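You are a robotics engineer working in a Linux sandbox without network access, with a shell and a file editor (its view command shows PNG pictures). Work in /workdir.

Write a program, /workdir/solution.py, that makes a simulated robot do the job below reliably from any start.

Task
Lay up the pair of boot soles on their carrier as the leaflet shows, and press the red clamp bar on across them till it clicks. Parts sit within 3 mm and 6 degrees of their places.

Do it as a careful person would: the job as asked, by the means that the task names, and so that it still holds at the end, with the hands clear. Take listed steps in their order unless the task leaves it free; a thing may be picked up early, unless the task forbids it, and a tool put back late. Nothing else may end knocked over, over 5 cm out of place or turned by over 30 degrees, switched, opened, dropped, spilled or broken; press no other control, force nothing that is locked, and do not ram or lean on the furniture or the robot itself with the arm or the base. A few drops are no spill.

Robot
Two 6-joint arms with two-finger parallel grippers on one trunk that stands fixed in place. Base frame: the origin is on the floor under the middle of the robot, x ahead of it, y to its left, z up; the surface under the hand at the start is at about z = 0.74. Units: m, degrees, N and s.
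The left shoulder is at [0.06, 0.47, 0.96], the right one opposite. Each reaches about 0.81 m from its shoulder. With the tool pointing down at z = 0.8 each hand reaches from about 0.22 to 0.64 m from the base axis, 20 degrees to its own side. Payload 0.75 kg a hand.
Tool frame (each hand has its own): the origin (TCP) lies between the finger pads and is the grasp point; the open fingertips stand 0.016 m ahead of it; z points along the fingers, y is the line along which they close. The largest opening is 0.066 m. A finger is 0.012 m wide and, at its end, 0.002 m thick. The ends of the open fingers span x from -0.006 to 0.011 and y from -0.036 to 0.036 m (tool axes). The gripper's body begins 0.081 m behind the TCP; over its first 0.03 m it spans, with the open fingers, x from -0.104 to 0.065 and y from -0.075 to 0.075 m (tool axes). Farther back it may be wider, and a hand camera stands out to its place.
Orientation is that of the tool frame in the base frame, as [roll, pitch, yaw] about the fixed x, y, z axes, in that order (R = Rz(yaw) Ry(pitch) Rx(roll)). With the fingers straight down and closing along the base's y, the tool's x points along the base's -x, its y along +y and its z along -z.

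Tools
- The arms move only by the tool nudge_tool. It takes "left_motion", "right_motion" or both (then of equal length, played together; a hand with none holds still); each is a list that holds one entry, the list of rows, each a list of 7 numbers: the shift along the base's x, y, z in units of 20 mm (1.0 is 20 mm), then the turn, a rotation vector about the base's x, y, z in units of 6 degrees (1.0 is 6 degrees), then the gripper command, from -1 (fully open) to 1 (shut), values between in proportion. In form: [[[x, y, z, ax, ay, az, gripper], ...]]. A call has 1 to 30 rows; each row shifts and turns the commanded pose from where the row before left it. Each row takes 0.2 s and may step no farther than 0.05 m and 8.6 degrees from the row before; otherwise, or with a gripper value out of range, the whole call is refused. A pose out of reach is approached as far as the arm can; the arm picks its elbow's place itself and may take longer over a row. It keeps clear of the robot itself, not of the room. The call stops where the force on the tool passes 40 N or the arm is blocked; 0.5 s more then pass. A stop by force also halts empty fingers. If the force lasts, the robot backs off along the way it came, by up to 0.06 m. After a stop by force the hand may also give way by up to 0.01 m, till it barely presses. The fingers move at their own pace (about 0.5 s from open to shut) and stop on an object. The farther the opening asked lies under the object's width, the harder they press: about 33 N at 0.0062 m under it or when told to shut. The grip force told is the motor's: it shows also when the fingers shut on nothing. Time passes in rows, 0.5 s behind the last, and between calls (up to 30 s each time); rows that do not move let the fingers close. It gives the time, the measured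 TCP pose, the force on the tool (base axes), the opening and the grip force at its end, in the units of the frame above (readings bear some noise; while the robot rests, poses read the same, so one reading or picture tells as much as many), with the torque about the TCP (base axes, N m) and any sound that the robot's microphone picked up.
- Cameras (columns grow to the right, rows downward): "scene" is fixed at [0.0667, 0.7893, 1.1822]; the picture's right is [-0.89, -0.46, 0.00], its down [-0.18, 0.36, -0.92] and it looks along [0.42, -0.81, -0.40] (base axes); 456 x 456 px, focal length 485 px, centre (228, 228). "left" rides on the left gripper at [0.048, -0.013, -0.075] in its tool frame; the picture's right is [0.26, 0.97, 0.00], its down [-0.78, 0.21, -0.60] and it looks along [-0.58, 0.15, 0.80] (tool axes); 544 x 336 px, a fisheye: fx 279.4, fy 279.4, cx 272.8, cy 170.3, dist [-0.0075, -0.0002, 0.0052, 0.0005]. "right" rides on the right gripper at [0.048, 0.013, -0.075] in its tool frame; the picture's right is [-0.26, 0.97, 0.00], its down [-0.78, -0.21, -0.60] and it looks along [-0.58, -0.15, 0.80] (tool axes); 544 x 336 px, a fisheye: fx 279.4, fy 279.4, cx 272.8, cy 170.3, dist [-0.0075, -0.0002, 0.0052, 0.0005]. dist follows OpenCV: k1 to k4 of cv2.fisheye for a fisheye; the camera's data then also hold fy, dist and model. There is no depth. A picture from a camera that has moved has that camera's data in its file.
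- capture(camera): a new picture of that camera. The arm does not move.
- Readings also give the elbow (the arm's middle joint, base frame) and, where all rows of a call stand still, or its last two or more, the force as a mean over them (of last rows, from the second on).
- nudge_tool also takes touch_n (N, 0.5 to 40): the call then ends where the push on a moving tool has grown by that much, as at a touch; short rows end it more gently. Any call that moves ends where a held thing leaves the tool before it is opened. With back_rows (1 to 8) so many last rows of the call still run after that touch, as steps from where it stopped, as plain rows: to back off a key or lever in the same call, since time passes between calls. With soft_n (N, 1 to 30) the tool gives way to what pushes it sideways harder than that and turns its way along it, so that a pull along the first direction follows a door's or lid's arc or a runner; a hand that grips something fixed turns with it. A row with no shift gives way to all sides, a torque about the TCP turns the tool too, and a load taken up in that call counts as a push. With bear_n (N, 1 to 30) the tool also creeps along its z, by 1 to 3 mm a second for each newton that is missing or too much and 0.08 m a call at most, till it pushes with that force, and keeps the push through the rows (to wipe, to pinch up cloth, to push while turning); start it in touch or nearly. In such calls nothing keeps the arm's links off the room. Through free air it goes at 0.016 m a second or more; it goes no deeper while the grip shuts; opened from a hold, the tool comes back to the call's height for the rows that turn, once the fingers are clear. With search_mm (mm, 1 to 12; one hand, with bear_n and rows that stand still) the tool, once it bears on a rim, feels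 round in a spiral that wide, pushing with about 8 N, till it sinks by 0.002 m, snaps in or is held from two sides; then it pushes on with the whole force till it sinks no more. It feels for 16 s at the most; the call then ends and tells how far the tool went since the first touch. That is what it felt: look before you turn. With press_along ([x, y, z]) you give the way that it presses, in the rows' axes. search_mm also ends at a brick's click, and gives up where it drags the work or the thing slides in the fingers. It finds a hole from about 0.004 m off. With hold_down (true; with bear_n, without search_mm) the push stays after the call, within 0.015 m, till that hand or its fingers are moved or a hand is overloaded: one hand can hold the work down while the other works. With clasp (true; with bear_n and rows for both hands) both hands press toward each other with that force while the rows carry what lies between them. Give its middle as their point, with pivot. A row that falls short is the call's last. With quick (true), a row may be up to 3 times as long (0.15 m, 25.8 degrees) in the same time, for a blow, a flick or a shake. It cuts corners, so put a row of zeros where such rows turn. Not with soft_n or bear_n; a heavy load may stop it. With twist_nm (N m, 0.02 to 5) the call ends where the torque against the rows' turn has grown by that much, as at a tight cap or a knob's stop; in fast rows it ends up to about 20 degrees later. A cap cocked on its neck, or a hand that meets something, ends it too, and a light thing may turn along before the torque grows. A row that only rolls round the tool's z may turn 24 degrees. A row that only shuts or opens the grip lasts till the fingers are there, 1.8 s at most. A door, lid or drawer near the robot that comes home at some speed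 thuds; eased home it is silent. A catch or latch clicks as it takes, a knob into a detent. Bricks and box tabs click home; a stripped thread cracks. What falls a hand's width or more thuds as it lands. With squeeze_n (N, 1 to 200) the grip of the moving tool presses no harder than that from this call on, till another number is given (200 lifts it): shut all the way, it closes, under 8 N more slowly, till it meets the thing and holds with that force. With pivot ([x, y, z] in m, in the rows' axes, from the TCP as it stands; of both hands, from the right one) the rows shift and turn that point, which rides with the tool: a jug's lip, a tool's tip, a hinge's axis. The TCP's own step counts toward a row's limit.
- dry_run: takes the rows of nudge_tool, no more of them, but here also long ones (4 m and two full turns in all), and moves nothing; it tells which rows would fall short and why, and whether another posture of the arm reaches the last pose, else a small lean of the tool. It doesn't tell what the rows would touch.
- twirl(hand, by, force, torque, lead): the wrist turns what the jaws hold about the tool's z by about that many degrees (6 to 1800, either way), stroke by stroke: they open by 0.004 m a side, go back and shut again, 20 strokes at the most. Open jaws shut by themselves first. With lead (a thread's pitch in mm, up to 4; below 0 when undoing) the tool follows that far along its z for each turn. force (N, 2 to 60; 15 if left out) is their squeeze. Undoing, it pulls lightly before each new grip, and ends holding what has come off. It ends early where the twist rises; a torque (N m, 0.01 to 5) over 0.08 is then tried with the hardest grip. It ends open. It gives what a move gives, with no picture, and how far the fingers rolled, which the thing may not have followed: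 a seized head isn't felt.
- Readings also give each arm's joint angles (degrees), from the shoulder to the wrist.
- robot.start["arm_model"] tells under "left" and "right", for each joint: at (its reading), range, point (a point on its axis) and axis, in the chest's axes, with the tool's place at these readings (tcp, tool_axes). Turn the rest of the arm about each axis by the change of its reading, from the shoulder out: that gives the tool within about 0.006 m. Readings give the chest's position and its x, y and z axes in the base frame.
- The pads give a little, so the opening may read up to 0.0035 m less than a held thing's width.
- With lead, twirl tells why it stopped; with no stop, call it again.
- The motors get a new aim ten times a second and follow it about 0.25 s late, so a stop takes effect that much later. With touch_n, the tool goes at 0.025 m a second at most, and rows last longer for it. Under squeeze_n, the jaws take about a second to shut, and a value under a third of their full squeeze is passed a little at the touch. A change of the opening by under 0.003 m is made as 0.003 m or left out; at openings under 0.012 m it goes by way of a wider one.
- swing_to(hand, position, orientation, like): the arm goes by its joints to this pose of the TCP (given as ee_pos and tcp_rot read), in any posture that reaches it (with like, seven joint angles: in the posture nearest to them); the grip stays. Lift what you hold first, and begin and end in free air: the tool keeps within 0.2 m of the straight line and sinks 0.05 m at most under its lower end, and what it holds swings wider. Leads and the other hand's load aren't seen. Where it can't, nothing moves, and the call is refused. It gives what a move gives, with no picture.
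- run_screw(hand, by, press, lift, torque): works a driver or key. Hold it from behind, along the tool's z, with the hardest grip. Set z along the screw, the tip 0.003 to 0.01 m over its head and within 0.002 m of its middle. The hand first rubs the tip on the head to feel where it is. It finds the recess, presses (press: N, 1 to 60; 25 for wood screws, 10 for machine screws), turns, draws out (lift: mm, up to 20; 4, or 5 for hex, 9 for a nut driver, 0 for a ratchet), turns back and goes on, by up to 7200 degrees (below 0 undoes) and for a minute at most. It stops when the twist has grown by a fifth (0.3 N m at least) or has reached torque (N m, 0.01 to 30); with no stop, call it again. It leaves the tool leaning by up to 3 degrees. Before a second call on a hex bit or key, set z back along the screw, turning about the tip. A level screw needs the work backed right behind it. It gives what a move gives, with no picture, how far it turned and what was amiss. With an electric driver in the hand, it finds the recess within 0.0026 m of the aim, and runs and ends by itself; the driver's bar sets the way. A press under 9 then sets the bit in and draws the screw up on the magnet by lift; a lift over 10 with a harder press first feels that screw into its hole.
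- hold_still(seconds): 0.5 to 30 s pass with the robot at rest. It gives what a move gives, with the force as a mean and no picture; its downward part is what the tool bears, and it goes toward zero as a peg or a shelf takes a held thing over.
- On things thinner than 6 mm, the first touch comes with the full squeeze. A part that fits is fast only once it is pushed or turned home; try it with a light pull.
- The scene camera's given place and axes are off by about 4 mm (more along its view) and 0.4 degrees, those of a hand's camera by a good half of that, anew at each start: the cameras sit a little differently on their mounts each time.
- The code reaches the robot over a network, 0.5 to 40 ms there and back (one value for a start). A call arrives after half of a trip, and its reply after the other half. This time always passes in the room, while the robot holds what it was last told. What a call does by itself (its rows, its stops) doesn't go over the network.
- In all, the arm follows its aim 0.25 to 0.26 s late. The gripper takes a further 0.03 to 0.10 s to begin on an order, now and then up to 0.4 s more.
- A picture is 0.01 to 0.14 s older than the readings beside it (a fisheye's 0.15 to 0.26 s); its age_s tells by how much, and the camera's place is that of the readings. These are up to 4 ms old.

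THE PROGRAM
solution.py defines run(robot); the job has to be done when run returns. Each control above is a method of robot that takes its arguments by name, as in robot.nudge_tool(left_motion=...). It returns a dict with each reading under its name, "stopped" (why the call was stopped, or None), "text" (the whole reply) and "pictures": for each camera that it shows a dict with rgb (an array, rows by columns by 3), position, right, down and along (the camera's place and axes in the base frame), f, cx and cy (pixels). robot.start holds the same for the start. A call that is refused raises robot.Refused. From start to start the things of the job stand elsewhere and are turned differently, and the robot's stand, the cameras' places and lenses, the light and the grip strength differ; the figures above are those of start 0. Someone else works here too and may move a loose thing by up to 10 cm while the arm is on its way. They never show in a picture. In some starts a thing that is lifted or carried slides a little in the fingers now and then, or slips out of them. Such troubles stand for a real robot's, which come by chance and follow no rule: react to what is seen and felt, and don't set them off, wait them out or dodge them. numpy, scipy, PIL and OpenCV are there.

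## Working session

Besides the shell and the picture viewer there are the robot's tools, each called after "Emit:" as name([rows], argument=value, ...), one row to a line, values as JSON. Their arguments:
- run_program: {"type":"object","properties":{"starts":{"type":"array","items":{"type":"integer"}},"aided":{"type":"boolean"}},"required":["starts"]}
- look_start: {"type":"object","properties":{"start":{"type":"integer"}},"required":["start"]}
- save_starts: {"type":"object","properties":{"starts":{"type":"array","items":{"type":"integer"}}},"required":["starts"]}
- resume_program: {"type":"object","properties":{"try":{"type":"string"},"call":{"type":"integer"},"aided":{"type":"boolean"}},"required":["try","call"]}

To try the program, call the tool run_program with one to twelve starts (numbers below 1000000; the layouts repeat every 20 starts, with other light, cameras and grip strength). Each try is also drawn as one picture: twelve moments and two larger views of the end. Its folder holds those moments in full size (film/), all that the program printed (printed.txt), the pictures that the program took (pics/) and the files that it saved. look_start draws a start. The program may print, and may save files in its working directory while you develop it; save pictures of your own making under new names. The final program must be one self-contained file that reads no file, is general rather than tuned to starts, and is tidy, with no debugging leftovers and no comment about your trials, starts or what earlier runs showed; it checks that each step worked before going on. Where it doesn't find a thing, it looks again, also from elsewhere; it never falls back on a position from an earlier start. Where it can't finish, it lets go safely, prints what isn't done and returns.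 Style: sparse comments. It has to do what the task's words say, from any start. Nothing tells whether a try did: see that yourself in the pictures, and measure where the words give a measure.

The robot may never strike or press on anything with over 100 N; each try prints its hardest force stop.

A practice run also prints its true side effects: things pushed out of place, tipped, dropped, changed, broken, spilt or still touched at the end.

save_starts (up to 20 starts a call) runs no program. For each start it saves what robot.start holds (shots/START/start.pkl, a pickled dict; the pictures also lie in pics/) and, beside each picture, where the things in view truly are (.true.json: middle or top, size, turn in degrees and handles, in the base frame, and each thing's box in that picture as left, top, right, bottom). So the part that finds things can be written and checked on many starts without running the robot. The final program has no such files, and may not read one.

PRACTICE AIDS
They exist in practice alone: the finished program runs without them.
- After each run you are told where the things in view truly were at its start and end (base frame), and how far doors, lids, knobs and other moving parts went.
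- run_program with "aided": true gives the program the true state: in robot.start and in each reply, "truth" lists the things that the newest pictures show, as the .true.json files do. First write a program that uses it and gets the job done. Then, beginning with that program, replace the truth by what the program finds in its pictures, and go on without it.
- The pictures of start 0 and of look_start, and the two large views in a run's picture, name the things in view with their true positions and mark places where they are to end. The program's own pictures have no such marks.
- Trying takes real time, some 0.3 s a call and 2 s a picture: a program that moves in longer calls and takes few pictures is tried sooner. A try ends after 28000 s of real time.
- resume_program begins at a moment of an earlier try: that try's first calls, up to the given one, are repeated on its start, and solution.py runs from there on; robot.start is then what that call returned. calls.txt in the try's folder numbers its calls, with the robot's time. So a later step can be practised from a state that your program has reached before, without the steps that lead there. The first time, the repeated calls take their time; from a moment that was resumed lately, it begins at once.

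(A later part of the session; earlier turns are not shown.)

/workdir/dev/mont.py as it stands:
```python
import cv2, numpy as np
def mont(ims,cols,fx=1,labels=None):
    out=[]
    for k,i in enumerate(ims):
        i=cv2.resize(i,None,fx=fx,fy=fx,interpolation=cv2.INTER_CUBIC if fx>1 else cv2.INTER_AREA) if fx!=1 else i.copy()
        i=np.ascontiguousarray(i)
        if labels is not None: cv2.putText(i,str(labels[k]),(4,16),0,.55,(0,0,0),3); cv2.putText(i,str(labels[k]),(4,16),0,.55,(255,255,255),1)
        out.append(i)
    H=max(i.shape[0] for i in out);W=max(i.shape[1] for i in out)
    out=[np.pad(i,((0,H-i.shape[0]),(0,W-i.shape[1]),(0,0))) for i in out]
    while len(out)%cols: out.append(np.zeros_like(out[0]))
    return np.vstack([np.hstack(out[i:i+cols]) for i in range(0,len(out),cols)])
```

```bash
cd /workdir; cat src/g_job.py src/h_lay.py
```

```text
# ---------------------------------------------------------------- looking and moving


def gaze(hand, target, distance, spin):
    """Joint angles that point the hand's camera at a target from above."""
    away, eye = target - shoulder(hand), mount(hand)[:3, 3]
    for lean in range(0, 50, 10):
        R = (turn(2, np.degrees(np.arctan2(away[1], away[0]))) @ turn(1, -lean) @ turn(2, spin * SIDE[hand]) @ DOWN)[:3, :3]
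        q, short = ik(hand, pose(R, target - R @ (eye + distance * unit(FINGERTIP - eye))), 25)
        if short < 15:
            break
    return q


def shows(view, shape, colour, T, free):
    """How much of a shape's place has its colour; not a number if too little of that place is in view."""
    uv = view.project(shape.inside, T)
    seen = sample(free, uv) > 0
    return sample(view.colour(colour), uv[seen]).mean() if seen.mean() > 0.3 else np.nan


class Bench:
    """Both arms, and what is known of the carrier and the parts."""

    def __init__(self, robot):
        self.robot = robot
        self.arms = {hand: Arm(robot, hand) for hand in SIDE}
        self.cal = Calibration()
        self.white = {hand: np.ones(3) for hand in SIDE}
        self.parts = [Part(kind, side) for kind in PLACES for side in (1, -1)] + [Part('clamp bar', 0)]
        self.held = self.holder = self.grasp = None

    def known(self, but=None):
        for part in self.parts:
            if part.seated:
                part.pose = self.cal.carrier() @ part.place
        return [part for part in self.parts if part.pose is not None and part is not but]

    def relief(self, but=None):
        ground = BOARD if but is None or but is self.held else min(apply(but.pose, but.shape.points)[:, 2].min(), BOARD)
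        return Relief(fixtures(self.cal.carrier()) + [p for part in self.known(but) for p in patches(part.shape.cells, part.pose)], ground)

    def tool(self, hand):
        return self.cal.tool(hand, self.arms[hand].q)

    def run_through(self, hand, poses):
        path = np.unwrap(np.vstack([self.arms[hand].q, ik(hand, np.array(poses), 6)[0]]), period=360, axis=0)[1:]
        path[:, 5] = path[:, 5].clip(-172, 172)
        self.arms[hand].follow([self.cal.reading(hand, q) for q in path])

    def line(self, hand, *corners):
        """Straight from pose to pose, in short rows."""
        poses = [self.tool(hand) @ shift(*FINGERTIP)]
        for corner in corners:
            start = poses[-1]
            d = gap_between(corner @ shift(*FINGERTIP), start)
            for s in np.linspace(0, 1, int(norm(d[:3]) / 9 + norm(d[3:]) / 3) + 3)[1:]:
                s = s * (2 - s)
                poses.append(pose(twist(d * s)[:3, :3] @ start[:3, :3], start[:3, 3] + d[:3] * s))
        self.run_through(hand, np.array(poses[1:]) @ shift(*-FINGERTIP))

    def travel(self, hand, goal, room=14):
        """Straight up, across no higher than need be, and straight down to the goal's joint angles."""
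        arm = self.arms[hand]
        start = ik(hand, self.tool(hand))[0]
        start += 360 * np.round((arm.q - start) / 360)
        count = int(max(norm((goal - start)[3:]) / 7.5, abs(goal - start)[:3].max() / 4, norm((fk(hand, goal) - fk(hand, start))[:3, 3]) / 22)) + 6
        s = np.cumsum(np.minimum(np.minimum(np.arange(count), np.arange(count, 0, -1)), 4))[:, None]
        s = s / s[-1]
        T = fk(hand, start + (goal - start) * s)
        points = hand_points(max(arm.opening, 33 * (1 - arm.grip)))
        if self.holder == hand:
            points = np.vstack([points, apply(inv(self.grasp), self.held.shape.points)])
            up = T[:, :3, :3] @ self.grasp[2, :3]
            upright = Rotation.from_rotvec(np.cross(up, unit(up[0] + (up[-1] - up[0]) * s))).as_matrix()
            T = T @ shift(z=-HAND)
            T[:, :3, :3] = upright @ T[:, :3, :3]
            T = T @ shift(z=HAND)
        rise = np.maximum(room - self.relief(self.held).clearance(apply(T, points), 10), 0)
        rise = (rise - 4 * np.maximum(abs(np.arange(count) - np.arange(count)[:, None]) - 1, 0)).max(1).clip(0)
        steps = lambda height: height * (1 - np.cos(np.linspace(0, np.pi, int(height / 11) + 3)[1:-1])) / 2 if height > 1 else np.zeros(0)
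        down = np.r_[steps(rise[-1])[::-1], 0] if rise[-1] > 0 else np.zeros(0)
        self.run_through(hand, [*shift(z=steps(rise[0])) @ T[0], *shift(z=rise) @ T, *shift(z=down) @ T[-1]])

    def picture(self, hand):
        view = View(self.robot.capture(camera=hand)['pictures'][hand], self.arms[hand], self.white[hand])
        view.T = self.cal.camera(view)
        view.hide_fingers(self.cal.tool(hand, view.q))
        return view

    def look(self, hand):
        """A picture, which also updates the pose of the held part and of the carrier."""
        view = self.picture(hand)
        if self.holder == hand:
            self.check_hold(view)
        free, carrier = view.without(self.known()), self.cal.carrier()
        if len(outline(view, CARRIER, carrier, free)[0]) > 120:
            fit = lock([view], CARRIER, 'light', carrier, [8, 8, 0, 0, 0, 2], [10, 10, 4, 2, 2, 3], free=[free])
            note('carrier', view, fit, CARRIER, free, gap_between(fit.T @ shift(*CARRIER.centre), carrier @ shift(*CARRIER.centre)))  #dbg
            if fit.share > 0.6:
                self.cal.update(view, fit)
        if self.holder == hand:
            self.held.pose = self.cal.tool(hand, view.q) @ inv(self.grasp)
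        return view

    def check_hold(self, view):
        part, tool = self.held, self.cal.tool(view.hand, view.q)
        frame, loose = tool @ shift(*FINGERTIP), 3 if part.width < 5 else 1.5
        for span in ([2, 0, 2, 0, 4, 0], [10, 2, 10, 4, 12, 4]):
            fit = lock([view], part.shape, part.colour, tool @ inv(self.grasp), span, [4, 0.7, 4, loose, 2.5 + span[4] / 3 * (span[1] > 0), loose], frame)
            note('held', view, fit, part.shape, view.free, gap_between(inv(frame) @ fit.T @ self.grasp @ shift(*FINGERTIP), np.eye(4)))  #dbg
            if fit.share > 0.6:
                break
        if fit.share < 0.45:
            raise Trouble(f'the {part.name} is not in the hand')
        part.pose, self.grasp = fit.T, inv(fit.T) @ tool

    def view_of(self, hand, x, y, distance, spin):
        """Look at a spot given in the carrier's frame."""
        self.travel(hand, gaze(hand, apply(self.cal.carrier(), [x, y, 770]), distance, spin), 40)
        return self.look(hand)

    def park(self, hand):
        self.arms[hand].set_grip(66)
        self.travel(hand, gaze(hand, apply(self.cal.carrier(), [0, 330 * SIDE[hand], 770]), 330, 90), 25)

    # ------------------------------------------------------------ finding things

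    def find_carrier(self, hand):
        for x, y, spin in ((500, 30, 140), (450, 100, 0), (560, -20, -120), (480, 60, 70)):
            q = gaze(hand, np.array([x, y * SIDE[hand], 770]), 330, spin)
            self.travel(hand, q, 40)
            view = self.picture(hand)
            if not self.cal.mounted[hand]:
                view.T = mount(hand)
                fit = lock([view], Fingers(view.opening), 'dark', np.eye(4), [4, 4, 4, 0, 0, 0], [3, 3, 3, 0.01, 0.01, 0.01], free=[view.frame])
                note('fingers', view, fit, Fingers(view.opening), view.frame, fit.T[:3, 3])  #dbg
                if fit.share < 0.5:
                    continue
                self.cal.mounts[hand], self.cal.mounted[hand] = inv(fit.T) @ mount(hand), True
                view.T = self.cal.camera(view)
                view.hide_fingers(self.cal.tool(hand, view.q))
            for _, T in search([view], [view.free], CARRIER, 'light', 0, (300, 750, -250, 250), np.arange(-21, 22, 3)):
                fit = lock([view], CARRIER, 'light', T, [4, 4, 0, 6, 6, 0], [20, 20, 20, 5, 5, 5], tries=6)
                note('found carrier', view, fit, CARRIER, view.free, fit.T[:3, 3])  #dbg
                if fit.share > 0.6:
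                    if not any(self.cal.x):
                        self.cal.loosen(40, fit.T)
                    self.cal.update(view, fit)
                    sole = sample(view.rgb, view.project(CARRIER.inside, view.carrier))
                    sole = sole[(sole.mean(1) > np.percentile(sole.mean(1), 30)) & (sole.max(1) < 250) | (sole.mean(1) == np.sort(sole.mean(1))[len(sole) // 2])]
                    self.white[hand] = np.median(sole / sole.mean(1)[:, None], 0)
                    return
        raise Trouble('the carrier is not to be seen')

    def refine(self, part, views, T, span):
        free = [view.without(self.known(part)) for view in views]
        rocks = part.width < 5
        fit = lock(views, part.shape, part.colour, T, [span, span, 0, 8 * rocks, 8 * rocks, 4], [10, 10, 4] + [10 if rocks else 1] * 2 + [10], free=free)
        seen = [shows(view, part.shape, part.colour, fit.T, mask) for view, mask in zip(views, free)]
        fit.worth = fit.share * min(np.nan_to_num(np.fmax.reduce(seen)) * 2, 1) * min(fit.count / 40, 1)
        note(part.name, views[-1], fit, part.shape, free[-1], np.r_[gap_between(fit.T @ shift(*part.shape.centre), T @ shift(*part.shape.centre)), fit.worth])  #dbg
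        return fit

    def spot(self, part, views, area, heights):
        """The best fit of a part anywhere in an area of the table."""
        free = [view.without(self.known(part)) for view in views]
        yaws = [0] if len(part.turns) > 2 else np.arange(0, 360 / len(part.turns), 10)
        found = sorted((hit for z in heights for hit in search(views, free, part.shape, part.colour, z, area, yaws)), key=lambda hit: -hit[0])
        fits = [self.refine(part, views, T, 4) for score, T in found[:3] if score > max(0.2, 0.75 * found[0][0])]
        return max(fits, key=lambda fit: fit.worth, default=None)

    def survey(self, hand):
        side = SIDE[hand]
        self.find_carrier(hand)
        for x, y, distance, spin in ((-40, 60, 230, 0), (30, 50, 220, -80), (40, 60, 200, 110)):
            self.view_of(hand, x, y * side, distance, spin)
        views = [self.view_of(hand, x, y * side, 325, spin) for x, y, spin in ((-70, 260, -100), (0, 330, 0), (60, 280, 100))]
        x, y = self.cal.carrier()[:2, 3]
        area = (x - 260, x + 260, *sorted([y + 140 * side, y + 560 * side]))
        for part in self.parts:
            if part.pose is None and (part.side == side or part.kind in ('insole', 'clamp bar')):
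                fit = self.spot(part, views, area, [SPACERS if part.kind == 'insole' else BOARD])
                if fit and fit.worth > 0.65:
                    part.pose = fit.T
        self.park(hand)


# ---------------------------------------------------------------- the job


class Job(Bench):
    def pick(self, part):
        for _ in range(4):
            cost, hand, grasp, _, _ = plan(part, self.cal.carrier(), self.relief(part))
            note('plan', None, None, None, None, (part.name, hand, round(cost, 1), round(np.degrees(np.arctan2(grasp[2, 0], -grasp[2, 2])))))  #dbg
            if np.isinf(cost):
                raise Trouble(f'no way to take the {part.name}')
            self.use(hand)
            arm, before = self.arms[hand], part.pose
            arm.set_grip(66)
            self.travel(hand, ik(hand, shift(z=45) @ before @ grasp)[0])
            fit = self.refine(part, [self.look(hand)], before, 8)
            if fit.worth < 0.5:
                self.find(part)
                continue
            part.pose = fit.T
            if norm(gap_between(fit.T @ grasp, before @ grasp)[:3]) < 12 or len(part.turns) > 2:
                break
        else:
            raise Trouble(f'the {part.name} does not keep still')
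        T = part.pose
        if tilt(T) < 4:
            T = level(*apply(T, part.shape.centre), heading(before if len(part.turns) > 2 else T)) @ shift(*-part.shape.centre)
        arm.jaws(part.opening)
        self.line(hand, T @ shift(z=part.shape.centre[2] * 2 + 12 - apply(grasp, FINGERTIP)[2]) @ grasp, T @ grasp)
        high = (self.tool(hand) @ shift(*FINGERTIP) - T @ grasp @ shift(*FINGERTIP))[2, 3]
        if abs(high) > 1.4 and part.width > 5:
            self.line(hand, shift(z=9) @ T @ grasp, shift(z=-0.6 * np.clip(high, -3, 3)) @ T @ grasp)
        note('at', None, None, None, None, gap_between(self.tool(hand) @ shift(*FINGERTIP), T @ grasp @ shift(*FINGERTIP)))  #dbg
        off = gap_between(inv(grasp) @ inv(T) @ self.tool(hand), np.eye(4))
        arm.jaws(0)
        note('shut', None, None, None, None, (arm.opening, arm.reply[hand + '_gripper_force']))  #dbg
        self.held, self.holder, self.grasp = part, hand, grasp @ shift(off[0], 0, off[2])
        if not part.width - 14 < arm.opening < part.width + 6:
            raise Trouble(f'the fingers missed the {part.name}')
        self.line(hand, shift(z=25) @ self.tool(hand))
        self.look(hand)

    def use(self, hand):
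        if self.busy not in (None, hand):
            self.park(self.busy)
        self.busy = hand

    def lower(self, part, goal, final):
        """Set the held part down at a pose in the carrier's frame. A part that lands on the brink of its seat is lifted and tried anew."""
        hand, middle = self.holder, shift(*part.shape.centre[:2])
        depth, sink = (part.depth, 1) if final and part.depth else (0, -0.5)
        tool = lambda carrier, z, aim=(0, 0, 0): carrier @ goal @ middle @ level(*aim[:2], z, aim[2]) @ inv(middle) @ self.grasp
        X = apply(self.cal.carrier() @ goal, part.shape.points)
        hover = max(depth + 10, 6 - self.relief(part).clearance(X, 6))
        self.travel(hand, ik(hand, tool(self.cal.carrier(), hover))[0])
        aim = np.zeros(3)
        for attempt in range(12):
            view = self.look(hand)
            carrier = self.cal.carrier() if view.carrier is None else view.carrier
            now = inv(carrier @ goal) @ part.pose
            if len(part.turns) > 2:
                goal = goal @ turn(2, heading(now))
            self.line(hand, tool(carrier, max(now[2, 3] - 3, depth + 4), aim), tool(carrier, sink, aim))
            self.cal.loosen(0.5)
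            view = self.look(hand)
            now = inv((carrier if view.carrier is None else view.carrier) @ goal) @ part.pose
            miss = np.r_[(inv(middle) @ now @ middle)[:2, 3], heading(now)]
            foot = apply(now, part.shape.foot)
            note('poke', None, None, None, None, np.r_[miss, foot[:, 2].min(), foot[:, 2].max(), self.arms[hand].force[2]])  #dbg
            if not final or foot[:, 2].max() < max(depth - 2, 3) and norm((foot - part.shape.foot)[:, :2]).max() < (2.2 if depth else 1.5):
                return
            wish = 0.7 * circle(1, 5)[attempt % 5] * (attempt > 2) * bool(depth)
            aim = aim + 0.7 * (np.r_[wish, 0] - miss.clip(-2, 2))
            self.line(hand, shift(z=depth + 8 - foot[:, 2].min()) @ self.tool(hand))
        raise Trouble(f'the {part.name} does not go in')

    def let_go(self):
        hand, part = self.holder, self.held
        self.arms[hand].rest()
        self.arms[hand].jaws(part.opening)
        self.held = self.holder = None
        self.line(hand, shift(z=45) @ self.tool(hand))
        return hand

    def put(self, part):
        carrier = self.cal.carrier()
        cost, _, _, goal, final = plan(part, carrier, self.relief(part), (self.holder, self.grasp))
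        note('put', None, None, None, None, (round(cost, 1), final))  #dbg
        if np.isinf(cost):
            raise Trouble(f'no way to put the {part.name} down')
        goal = inv(carrier) @ goal
        self.lower(part, goal, final)
        hand = self.let_go()
        self.arms[hand].jaws(66)
        part.pose = self.cal.carrier() @ goal
        view = self.look(hand)
        carrier = self.cal.carrier() if view.carrier is None else view.carrier
        fit = self.refine(part, [view], carrier @ goal, 2)
        part.pose, part.seated = fit.T, final

    def press(self, bar):
        y, yaw, lean = (a.ravel() for a in np.meshgrid((-12, 12), np.arange(0, 360, 15), np.arange(-30, 41, 5)))
        relief = self.relief()
        tools = level(0, y, -relief.clearance(apply(self.cal.carrier(), [[0, 12, 0]])) + 5 * abs(np.sin(np.radians(lean))), yaw) @ turn(1, lean) @ DOWN @ shift(*-FINGERTIP)
        costs = np.array([awkwardness(hand, self.cal.carrier() @ shift(z=2) @ tools, 0, relief) + (lean / 20) ** 2 for hand in SIDE])
        side, k = np.unravel_index(costs.argmin(), costs.shape)
        hand = list(SIDE)[side]
        note('press', None, None, None, None, (hand, y[k], yaw[k], lean[k]))  #dbg
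        self.use(hand)
        arm = self.arms[hand]
        arm.set_grip(0)
        self.travel(hand, ik(hand, self.cal.carrier() @ shift(z=25) @ tools[k])[0])
        view = self.look(hand)
        self.line(hand, view.carrier @ shift(z=1) @ tools[k])
        for force in (10, 20, 30):
            arm.nudge([[0, 0, 0, 0, 0, 0, 1]] * 3, bear_n=force, press_along=[0, 0, -1])
            note('pressed', None, None, None, None, (arm.force, gap_between(self.tool(hand) @ shift(*FINGERTIP), view.carrier @ tools[k] @ shift(*FINGERTIP)), arm.reply['text'][-300:]))  #dbg
            self.look(hand)
        arm.nudge([[0, 0, 0.7, 0, 0, 0, 1]] * 4)
        arm.sync(arm.q)

    def find(self, part):
        raise Trouble(f'the {part.name} is lost')

    def lay(self, part):
        for _ in range(4):
            self.pick(part)
            self.put(part)
            if part.seated:
                return

    def work(self):
        self.busy = None
        for hand, side in SIDE.items():
            self.arms[hand].sync(ik(hand, shift(360, 420 * side, 1000) @ DOWN)[0])
        for hand in SIDE:
            self.survey(hand)
        for part in self.parts:
            self.lay(part)
        self.press(self.parts[-1])
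        self.park(self.busy)


def run(robot):
    Job(robot).work()
```

```bash
cd /workdir; cat dev/rec.py dev/replay.py dev/tplan.py; grep -v ' carrier sh' runs/016_start0/notes.txt | tail -75 | cut -c1-170
```

```text
import pickle, traceback
np.set_printoptions(precision=2,suppress=True,linewidth=200)
LOG=[]; NOTES=[]; CLOCK=[0,0]
def note(what,view,fit,shape,free,data):
    NOTES.append('%d t%.0f %s %s %s'%(CLOCK[1],CLOCK[0],what,'' if fit is None else 'sh%.2f n%d'%(fit.share,fit.count),data if not isinstance(data,tuple) else ' '.join(map(str,data))))
class Recorder:
    def __init__(s,robot): s.robot=robot; s.start=robot.start; s.Refused=robot.Refused; LOG.append(('start',{},{k:v for k,v in robot.start.items() if k!='pictures'}))
    def __getattr__(s,name):
        def call(**kw):
            CLOCK[1]+=1
            try: r=getattr(s.robot,name)(**kw)
            except s.robot.Refused as e: LOG.append((name,kw,str(e))); NOTES.append('refused '+str(e)); raise
            CLOCK[0]=r.get('clock',CLOCK[0]); c=dict(r)
            c['pictures']={k:{a:b for a,b in p.items() if a!='rgb'} for k,p in r.get('pictures',{}).items()}
            if r.get('stopped') or 'sound' in r.get('text','').lower() or 'click' in r.get('text','').lower(): NOTES.append('%d TEXT %s'%(CLOCK[1],[l for l in r['text'].split('\n') if not l.startswith(('left_','right_','chest','clock'))]))
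            LOG.append((name,kw,c)); return r
        return call
_run=run
def run(robot):
    try: _run(Recorder(robot))
    except Exception: NOTES.append(traceback.format_exc()); print(NOTES[-1][-200:])
    pickle.dump(LOG,open('log.pkl','wb')); open('notes.txt','w').write('\n'.join(NOTES)+'\n')
"""replay a run through its own solution.py (or the current sources) and collect the notes with views"""
import sys,pickle,glob,cv2,numpy as np
exec(open('/workdir/dev/mont.py').read())
class End(BaseException): pass
class Fake:
    class Refused(Exception): pass
    def __init__(s,run,stop):
        s.dir=glob.glob(f'/workdir/runs/{run}')[0]; s.log=pickle.load(open(s.dir+'/log.pkl','rb')); s.start=s.log[0][2]; s.k=0; s.stop=stop
        s.files=sorted((f for f in glob.glob(s.dir+'/pics/*.png') if not f.split('/')[-1].startswith('000')),key=lambda f:int(f.split('/')[-1].split('_')[0]))[-sum(l[0]=='capture' for l in s.log):]
    def __getattr__(s,name):
        def call(**kw):
            s.k+=1
            if s.k>=len(s.log) or s.k>s.stop: raise End
            n,k,r=s.log[s.k]
            if n!=name: print('diverged at',s.k,n,name); raise End
            if isinstance(r,str): raise s.Refused(r)
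            for c,p in r.get('pictures',{}).items(): p['rgb']=cv2.imread(s.files.pop(0))[...,::-1].copy()
            return r
        return call
def replay(run,stop=10**9,current=False,patch=None):
    G={}; F=Fake(run,stop); N=[]
    src=''.join(open(f).read() for f in sorted(glob.glob('/workdir/src/[a-y]_*.py'))) if current else open(F.dir+'/solution.py').read().split('\nimport pickle, traceback')[0]
    exec(compile(src,'sol','exec'),G)
    def note(what,view,fit,shape,free,data):
        if view is not None: import copy; view=copy.copy(view)
        N.append(dict(call=F.k,what=what,view=view,fit=fit,shape=shape,free=free,data=data))
    G['note']=note
    if patch: patch(G)
    G['job']=job=G['Job'](F)
    try: job.work()
    except End: pass
    except G['Trouble'] as e: print('Trouble',e)
    return G,N
def draw(G,n,fx=1.2,T=None):
    v=n['view']; im=v.rgb[...,::-1].copy(); im[n['free']==0]=im[n['free']==0]*.8+[0,0,30]
    im=cv2.resize(im.clip(0,255).astype(np.uint8),None,fx=fx,fy=fx,interpolation=cv2.INTER_CUBIC)
    for u in (G['outline'](v,n['shape'],n['fit'].T if T is None else T,n['free'])[1]+.5)*fx-.5: cv2.circle(im,(int(u[0]*16),int(u[1]*16)),10,(255,0,255),-1,cv2.LINE_AA,4)
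    cv2.putText(im,'%d %s %.2f'%(n['call'],n['what'],n['fit'].share),(4,16),0,.55,(0,0,0),3); cv2.putText(im,'%d %s %.2f'%(n['call'],n['what'],n['fit'].share),(4,16),0,.55,(255,255,255),1)
    return im
np.set_printoptions(precision=2,suppress=True,linewidth=190)
if __name__=='__main__':
    want=[a.split(':') for a in sys.argv[2:]]
    G,N=replay(sys.argv[1],max(int(w[0]) for w in want)); ims=[]
    for w in want:
        c=[n for n in N if n['call']==int(w[0]) and n['view'] is not None and (w[1] in n['what'] if len(w)>1 else True)]
        ims.append(draw(G,c[-1]))
    cv2.imwrite('/workdir/v/a.png',mont(ims,min(3,len(ims))))
exec(open('/workdir/dev/lib.py').read())
def truth_layout(s):
    tr={}
    for f in glob.glob(f'/workdir/shots/{s}/**/*.true.json',recursive=True):
        d=json.load(open(f)); d=d if isinstance(d,list) else d.get('things',d)
        for t in d: tr[(t['name'],tuple(t['centre']))]=t
    c=[t for t in tr.values() if t['name']=='sole carrier'][0]; C=shift(c['centre'][0]*1000,c['centre'][1]*1000,0); out={}
    for t in tr.values():
        n=KIND.get(t['name'],t['name'])
        if n not in SHAPES: continue
        p=np.array(t['centre'])*1000; side='left ' if p[1]>C[1,3] else 'right '
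        yaw=t['yaw']+90+(180 if n=='heel counter' else 0)+(-90 if n=='clamp bar' else 0)
        T=level(*p,yaw)@shift(*-SHAPES[n].centre); T[2,3]=SPACERS if 'insole' in n else BOARD
        out[n if 'insole' in n or 'bar' in n else side+n]=T
    return C,out
def lean(g): return np.degrees(np.arctan2(g[2,0],-g[2,2]))
if __name__=='__main__':
  parts=[Part(k,s) for k in PLACES for s in (1,-1)]+[Part('clamp bar',0)]
  print([len(p.grasps) for p in parts],len(hand_points(20)))
  for s in map(int,sys.argv[1:]):
    C,tr=truth_layout(s); o=[]; t=time.time()
    for p in parts: p.pose=tr.get(p.name)
    for p in parts:
        if p.pose is None: o.append('?'); p.pose=C@p.place; continue
        R=Relief(fixtures(C)+[x for q in parts if q is not p and q.pose is not None for x in patches(q.shape.cells,q.pose)],BOARD); w=''
        for k in range(4):
            c,h,g,goal,final=plan(p,C,R)
            if k==0: w='%.1f'%c
            if not np.isfinite(c): break
            w+='%s%.0f'%(h[0],lean(g)); p.pose=goal
            if final: break
        o.append(w); p.pose=C@p.place
    print(s,C[:2,3].astype(int),' '.join(o),'%.0fs'%(time.time()-t),flush=True)
98 t226 held sh0.84 n75 [ 0.13 -0.01 -2.07 -0.57  0.18 -0.22]
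98 t226 put  0.0 True
101 t234 held sh0.81 n74 [-0.11  0.04  0.49  0.41 -0.6  -0.02]
103 t236 held sh0.78 n73 [-0.36 -0.03  0.36  1.05  0.2   0.02]
103 t236 poke  [-0.11 -0.43  0.17  2.31  2.9   0.5 ]
108 t242 right shank sh0.77 n110 [-0.7  -0.06 -2.53  1.03  0.49  0.3   0.77]
108 t242 plan  left forefoot pad left 0.6 25
113 t262 left forefoot pad sh0.87 n96 [-0.03 -0.98 -2.53 -0.11 -0.52  0.13  0.87]
115 t266 at  [-0.17 -1.24 -0.86 -0.   -0.14  0.16]
116 t267 shut  45.3 32.2
118 t269 held sh0.48 n66 [-0.41 -0.06 -1.58  0.02 -1.07 -0.69]
118 t269 held sh0.54 n66 [-1.49  1.45  1.61  0.96 -7.84 -1.  ]
118 t269 put  0.0 True
120 t275 held sh0.55 n64 [-0.28 -0.12  0.82  1.12 -2.39  0.44]
120 t275 held sh0.58 n65 [-0.41  0.33  2.03  1.17 -7.79  0.16]
122 t279 held sh0.55 n65 [ 0.71 -0.01 -1.62  0.96 -0.93  0.35]
122 t279 held sh0.56 n64 [ 0.35 -0.41 -0.05  0.36 -4.13  0.01]
122 t279 poke  [ 1.43 -1.91 -0.08  4.12  7.86  0.2 ]
124 t282 held sh0.71 n63 [-0.18 -0.76 -0.01 -0.6   0.43 -0.29]
126 t285 held sh0.55 n63 [ 0.09  0.03 -0.38  1.11  0.26  0.13]
126 t285 held sh0.55 n63 [ 0.18 -0.01 -0.44  1.15 -0.51  0.02]
126 t285 poke  [ 1.3  -0.96  0.59  7.09  7.93  4.5 ]
128 t288 held sh0.59 n63 [ 0.07 -0.65 -0.29  0.91 -0.38  0.3 ]
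128 t288 held sh0.65 n63 [-0.12 -0.76 -0.51  0.16  2.29  0.32]
130 t292 held sh0.77 n63 [ 0.26 -0.46 -1.25  0.86  1.23  0.31]
130 t292 poke  [ 0.89  0.69 -0.26  6.06  7.92  3.9 ]
132 t294 held sh0.71 n63 [-0.51  0.66  1.78 -0.34 -0.4   0.02]
134 t296 held sh0.65 n64 [ 0.08  0.52 -0.05  0.98 -0.09  0.32]
134 t296 poke  [0.34 0.92 0.1  4.5  5.45 0.7 ]
136 t298 held sh0.62 n64 [ 0.26  0.65 -0.34 -0.28 -0.5   0.03]
138 t301 held sh0.70 n64 [ 0.08 -0.46 -0.09 -0.06 -0.79  0.17]
138 t301 poke  [-0.32  0.68 -0.39  6.2   6.36  1.9 ]
140 t303 held sh0.64 n64 [-0.11  0.43  0.26  0.35  0.3  -0.17]
142 t305 held sh0.50 n64 [ 0.28 -0.11 -0.5  -0.06 -0.75  0.03]
142 t305 held sh0.49 n64 [ 0.48 -0.07 -0.38  0.1  -3.21 -0.28]
142 t305 poke  [ 0.3  -2.01 -0.04  6.69  8.94  0.2 ]
144 t308 held sh0.53 n63 [-0.14 -0.47  0.07 -0.15  0.35  0.01]
144 t308 held sh0.51 n64 [-0.2  -0.34  0.1  -0.15  0.94 -0.  ]
146 t311 held sh0.73 n63 [ 0.46 -0.88 -1.22 -0.09 -1.83 -0.21]
146 t311 poke  [ 0.18  0.8  -0.39  7.87  8.94  4.4 ]
148 t313 held sh0.66 n63 [-0.28 -0.03  0.76 -0.15 -0.15 -0.26]
150 t316 held sh0.70 n62 [ 0.4  -0.69 -1.42 -0.87 -0.09  0.05]
150 t316 poke  [-0.63  0.52 -0.71  7.85  8.54  5.7 ]
152 t317 held sh0.72 n60 [ 0.08 -0.07 -0.4   0.25  0.87 -0.2 ]
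154 t320 held sh0.68 n61 [ 0.21 -0.24 -0.55 -1.38 -0.21 -0.01]
154 t320 poke  [-0.54  0.29 -0.39  6.05  7.26  1.8 ]
156 t322 held sh0.68 n61 [-0.04  0.35  0.3  -0.12 -0.3  -0.25]
158 t324 held sh0.72 n61 [ 0.09 -0.92 -0.69 -1.05  0.37 -0.13]
158 t324 poke  [-0.31  0.16  0.08  6.11  7.43  5.9 ]
160 t326 held sh0.70 n60 [-0.17  0.46  0.51  0.35  1.72 -0.02]
162 t329 held sh0.74 n61 [ 0.05 -0.38 -0.3  -0.67  0.71  0.06]
162 t329 poke  [-0.03  0.29  0.43  3.52  4.62  3.2 ]
164 t331 held sh0.65 n62 [ 0.02  0.89  0.37  0.84 -1.22  0.04]
166 t334 held sh0.68 n60 [ 0.09 -1.23 -0.74 -1.08  0.91 -0.13]
166 t334 poke  [-0.   -0.86 -0.37  3.95  5.73  3.9 ]
Traceback (most recent call last):
  File "solution.py", line 1183, in run
    try: _run(Recorder(robot))
         ~~~~^^^^^^^^^^^^^^^^^
  File "solution.py", line 1161, in run
    Job(robot).work()
    ~~~~~~~~~~~~~~~^^
  File "solution.py", line 1155, in work
    self.lay(part)
    ~~~~~~~~^^^^^^
  File "solution.py", line 1144, in lay
    self.put(part)
    ~~~~~~~~^^^^^^
  File "solution.py", line 1108, in put
    self.lower(part, goal, final)
    ~~~~~~~~~~^^^^^^^^^^^^^^^^^^^
  File "solution.py", line 1091, in lower
    raise Trouble(f'the {part.name} does not go in')
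<run_path>.Trouble: the left forefoot pad does not go in
```

```bash
cd /workdir; grep -v ' carrier sh' runs/016_start7/notes.txt | tail -95 | cut -c1-170; ls runs/016_start7
```

```text
112 t248 shut  16.8 32.9
114 t250 held sh0.81 n77 [-0.04 -0.16  0.61  0.27 -1.74  0.25]
114 t250 put  0.0 True
117 t262 held sh0.85 n77 [ 0.07  0.14 -0.39 -0.33  0.34 -0.19]
119 t265 held sh0.82 n75 [-0.02  0.03 -0.36  0.31  0.87 -0.19]
119 t265 poke  [-0.36 -0.53  0.12  1.28  2.81 -1.2 ]
124 t271 right shank sh0.84 n110 [ 0.53 -0.36  1.15 -2.03 -0.93 -0.2   0.84]
124 t271 plan  left forefoot pad left 0.2 20
128 t285 left forefoot pad sh0.90 n96 [-2.1  -3.97 -0.6  -0.04 -0.28 -0.7   0.9 ]
131 t291 at  [ 0.49  0.    0.38 -0.11 -0.11  0.12]
132 t293 shut  42.6 30.9
134 t295 held sh0.42 n67 [ 0.29  0.7   0.45  1.3  -0.54  0.73]
134 t295 held sh0.49 n67 [ 0.06  1.45  1.48  0.9  -3.6   0.96]
134 t295 put  0.0 True
136 t301 held sh0.52 n67 [-0.22  0.47  0.07  1.6  -0.44  0.37]
136 t301 held sh0.47 n68 [-0.28  0.49  0.6   1.51 -1.18  0.48]
138 t305 held sh0.58 n68 [ 0.1   0.23 -0.23  2.12 -0.98  0.95]
138 t305 held sh0.58 n68 [ 0.22  0.09 -0.15  2.2  -1.94  0.97]
138 t305 poke  [-1.69  0.06 -0.2  -1.17  1.89  2.6 ]
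143 t313 left forefoot pad sh0.89 n96 [ 0.43 -0.21  1.3   0.04  0.28  0.41  0.89]
143 t313 plan  right forefoot pad right 0.2 15
146 t322 right forefoot pad sh0.88 n96 [-0.64  0.4  -2.59  0.29  0.27  0.45  0.88]
148 t326 at  [ 0.49  1.72 -0.81  0.08 -0.02 -0.13]
149 t327 shut  42.4 32.0
151 t329 held sh0.58 n64 [-0.28 -0.52 -0.4  -0.45  0.78 -1.2 ]
151 t329 held sh0.56 n65 [-0.98 -1.45  1.13 -0.43 -1.63 -1.32]
151 t329 put  0.1 True
153 t335 held sh0.67 n66 [-0.46 -1.23  0.85 -1.25 -0.47 -0.54]
155 t338 held sh0.79 n66 [ 0.6   0.59  0.54 -1.72 -3.66 -0.03]
155 t338 poke  [ 0.34  0.12 -0.24 -1.33  2.72 -0.7 ]
160 t344 right forefoot pad sh0.90 n96 [ 0.47  0.65  1.89  0.15 -0.27 -0.18  0.9 ]
160 t344 plan  left heel counter left 0.4 5
164 t356 left heel counter sh0.83 n107 [-2.93 -3.34 -1.39 -0.53  0.27 -0.54  0.83]
166 t361 at  [-0.48 -1.94 -0.41  0.13 -0.22 -0.05]
167 t362 shut  1.2 33.3
169 t364 held sh0.80 n50 [-2.76 -0.6   3.6   1.38  0.9   1.45]
169 t364 put  0.0 True
171 t369 held sh0.83 n50 [-0.3   0.21  1.61  0.48  0.53  0.34]
173 t372 held sh0.75 n50 [ 0.43 -0.12 -1.59 -1.04 -0.46 -0.44]
173 t372 poke  [ 0.05  0.74  0.25  1.34  2.98 -0.6 ]
178 t378 left heel counter sh0.52 n106 [-3.78  3.49  6.32  1.01  6.98  2.8   0.52]
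178 t378 plan  right heel counter right 0.4 5
183 t396 right heel counter sh0.87 n105 [-0.38  0.42 -0.46  0.43  0.52  0.14  0.87]
185 t401 at  [ 2.    1.31 -0.84  0.    0.12 -0.19]
186 t402 shut  1.4 33.3
188 t404 held sh0.82 n49 [-1.39  0.96  2.9  -1.32  0.97 -1.61]
188 t404 put  0.0 True
190 t409 held sh0.70 n51 [ 1.19 -0.46  2.69 -1.16  1.2  -2.57]
192 t412 held sh0.74 n50 [-1.29  0.05 -0.57  1.61 -1.13  2.03]
192 t412 poke  [-2.47 -3.78 -2.09  3.84  7.41  2.8 ]
194 t414 held sh0.77 n51 [-2.84 -0.15  1.93 -0.9   0.69  2.57]
196 t417 held sh0.79 n53 [ 0.3   0.08  1.96  0.24 -3.25  2.18]
196 t417 poke  [-0.52 -2.26 -0.51 -2.16  3.26  0.  ]
198 t419 held sh0.70 n55 [ 2.12 -0.02  0.89 -0.75  2.49 -3.36]
200 t422 held sh0.78 n52 [-2.31 -0.16  0.63  0.55 -2.14  2.85]
200 t422 poke  [ 0.04 -2.58 -0.91 -1.17  2.73  0.1 ]
202 t424 held sh0.70 n57 [ 2.17  0.05  0.5  -0.56  2.94 -3.41]
204 t427 held sh0.80 n51 [-1.75  0.05 -1.37  0.63 -3.15  3.05]
204 t427 poke  [-1.19 -0.99 -0.29  0.24  5.26 -1.4 ]
206 t429 held sh0.67 n53 [-1.39 -0.23  2.19 -0.87  0.75  0.53]
208 t432 held sh0.59 n61 [-0.77  0.37  1.42 -0.01  5.46 -0.24]
208 t432 held sh0.58 n61 [-1.33  0.89  0.26 -1.39  5.27 -0.11]
208 t432 poke  [ 2.2   7.94  1.83 -4.18  3.12  3.4 ]
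210 t435 held sh0.50 n65 [ 2.61  0.07 -1.38  1.4   4.44 -1.55]
210 t435 held sh0.62 n63 [-4.81  0.32 -1.06 -5.86  7.85  0.49]
212 t440 held sh0.43 n65 [-0.54 -0.51  3.17  0.49  2.77 -0.77]
212 t440 held sh0.59 n54 [-2.3  -0.06 -0.21  2.34 -6.31  3.17]
212 t440 poke  [-1.93 -6.19 -0.58 -1.17  8.61 -0.4 ]
214 t443 held sh0.57 n48 [ 2.21 -0.13 -1.16  0.5  -3.04 -1.88]
214 t443 held sh0.45 n62 [ 2.66  0.41 -2.38 -4.19  5.94 -3.18]
Traceback (most recent call last):
  File "solution.py", line 1183, in run
    try: _run(Recorder(robot))
         ~~~~^^^^^^^^^^^^^^^^^
  File "solution.py", line 1161, in run
    Job(robot).work()
    ~~~~~~~~~~~~~~~^^
  File "solution.py", line 1155, in work
    self.lay(part)
    ~~~~~~~~^^^^^^
  File "solution.py", line 1144, in lay
    self.put(part)
    ~~~~~~~~^^^^^^
  File "solution.py", line 1108, in put
    self.lower(part, goal, final)
    ~~~~~~~~~~^^^^^^^^^^^^^^^^^^^
  File "solution.py", line 1074, in lower
    view = self.look(hand)
  File "solution.py", line 924, in look
    self.check_hold(view)
    ~~~~~~~~~~~~~~~^^^^^^
  File "solution.py", line 944, in check_hold
    raise Trouble(f'the {part.name} is not in the hand')
<run_path>.Trouble: the right heel counter is not in the hand

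calls.txt
film
film.png
log.pkl
notes.txt
pics
printed.txt
solution.py
```

```bash
cd /workdir; python3 dev/replay.py 016_start0 113:pad 118:held 122:held 130:held 146:held 162:held; cp v/a.png v/b.png; python3 dev/replay.py 016_start7 173:held 178:heel 188:held 192:held 196:held 200:held 202:held 208:held 214:held
```

```text
Trouble the right heel counter is not in the hand
```

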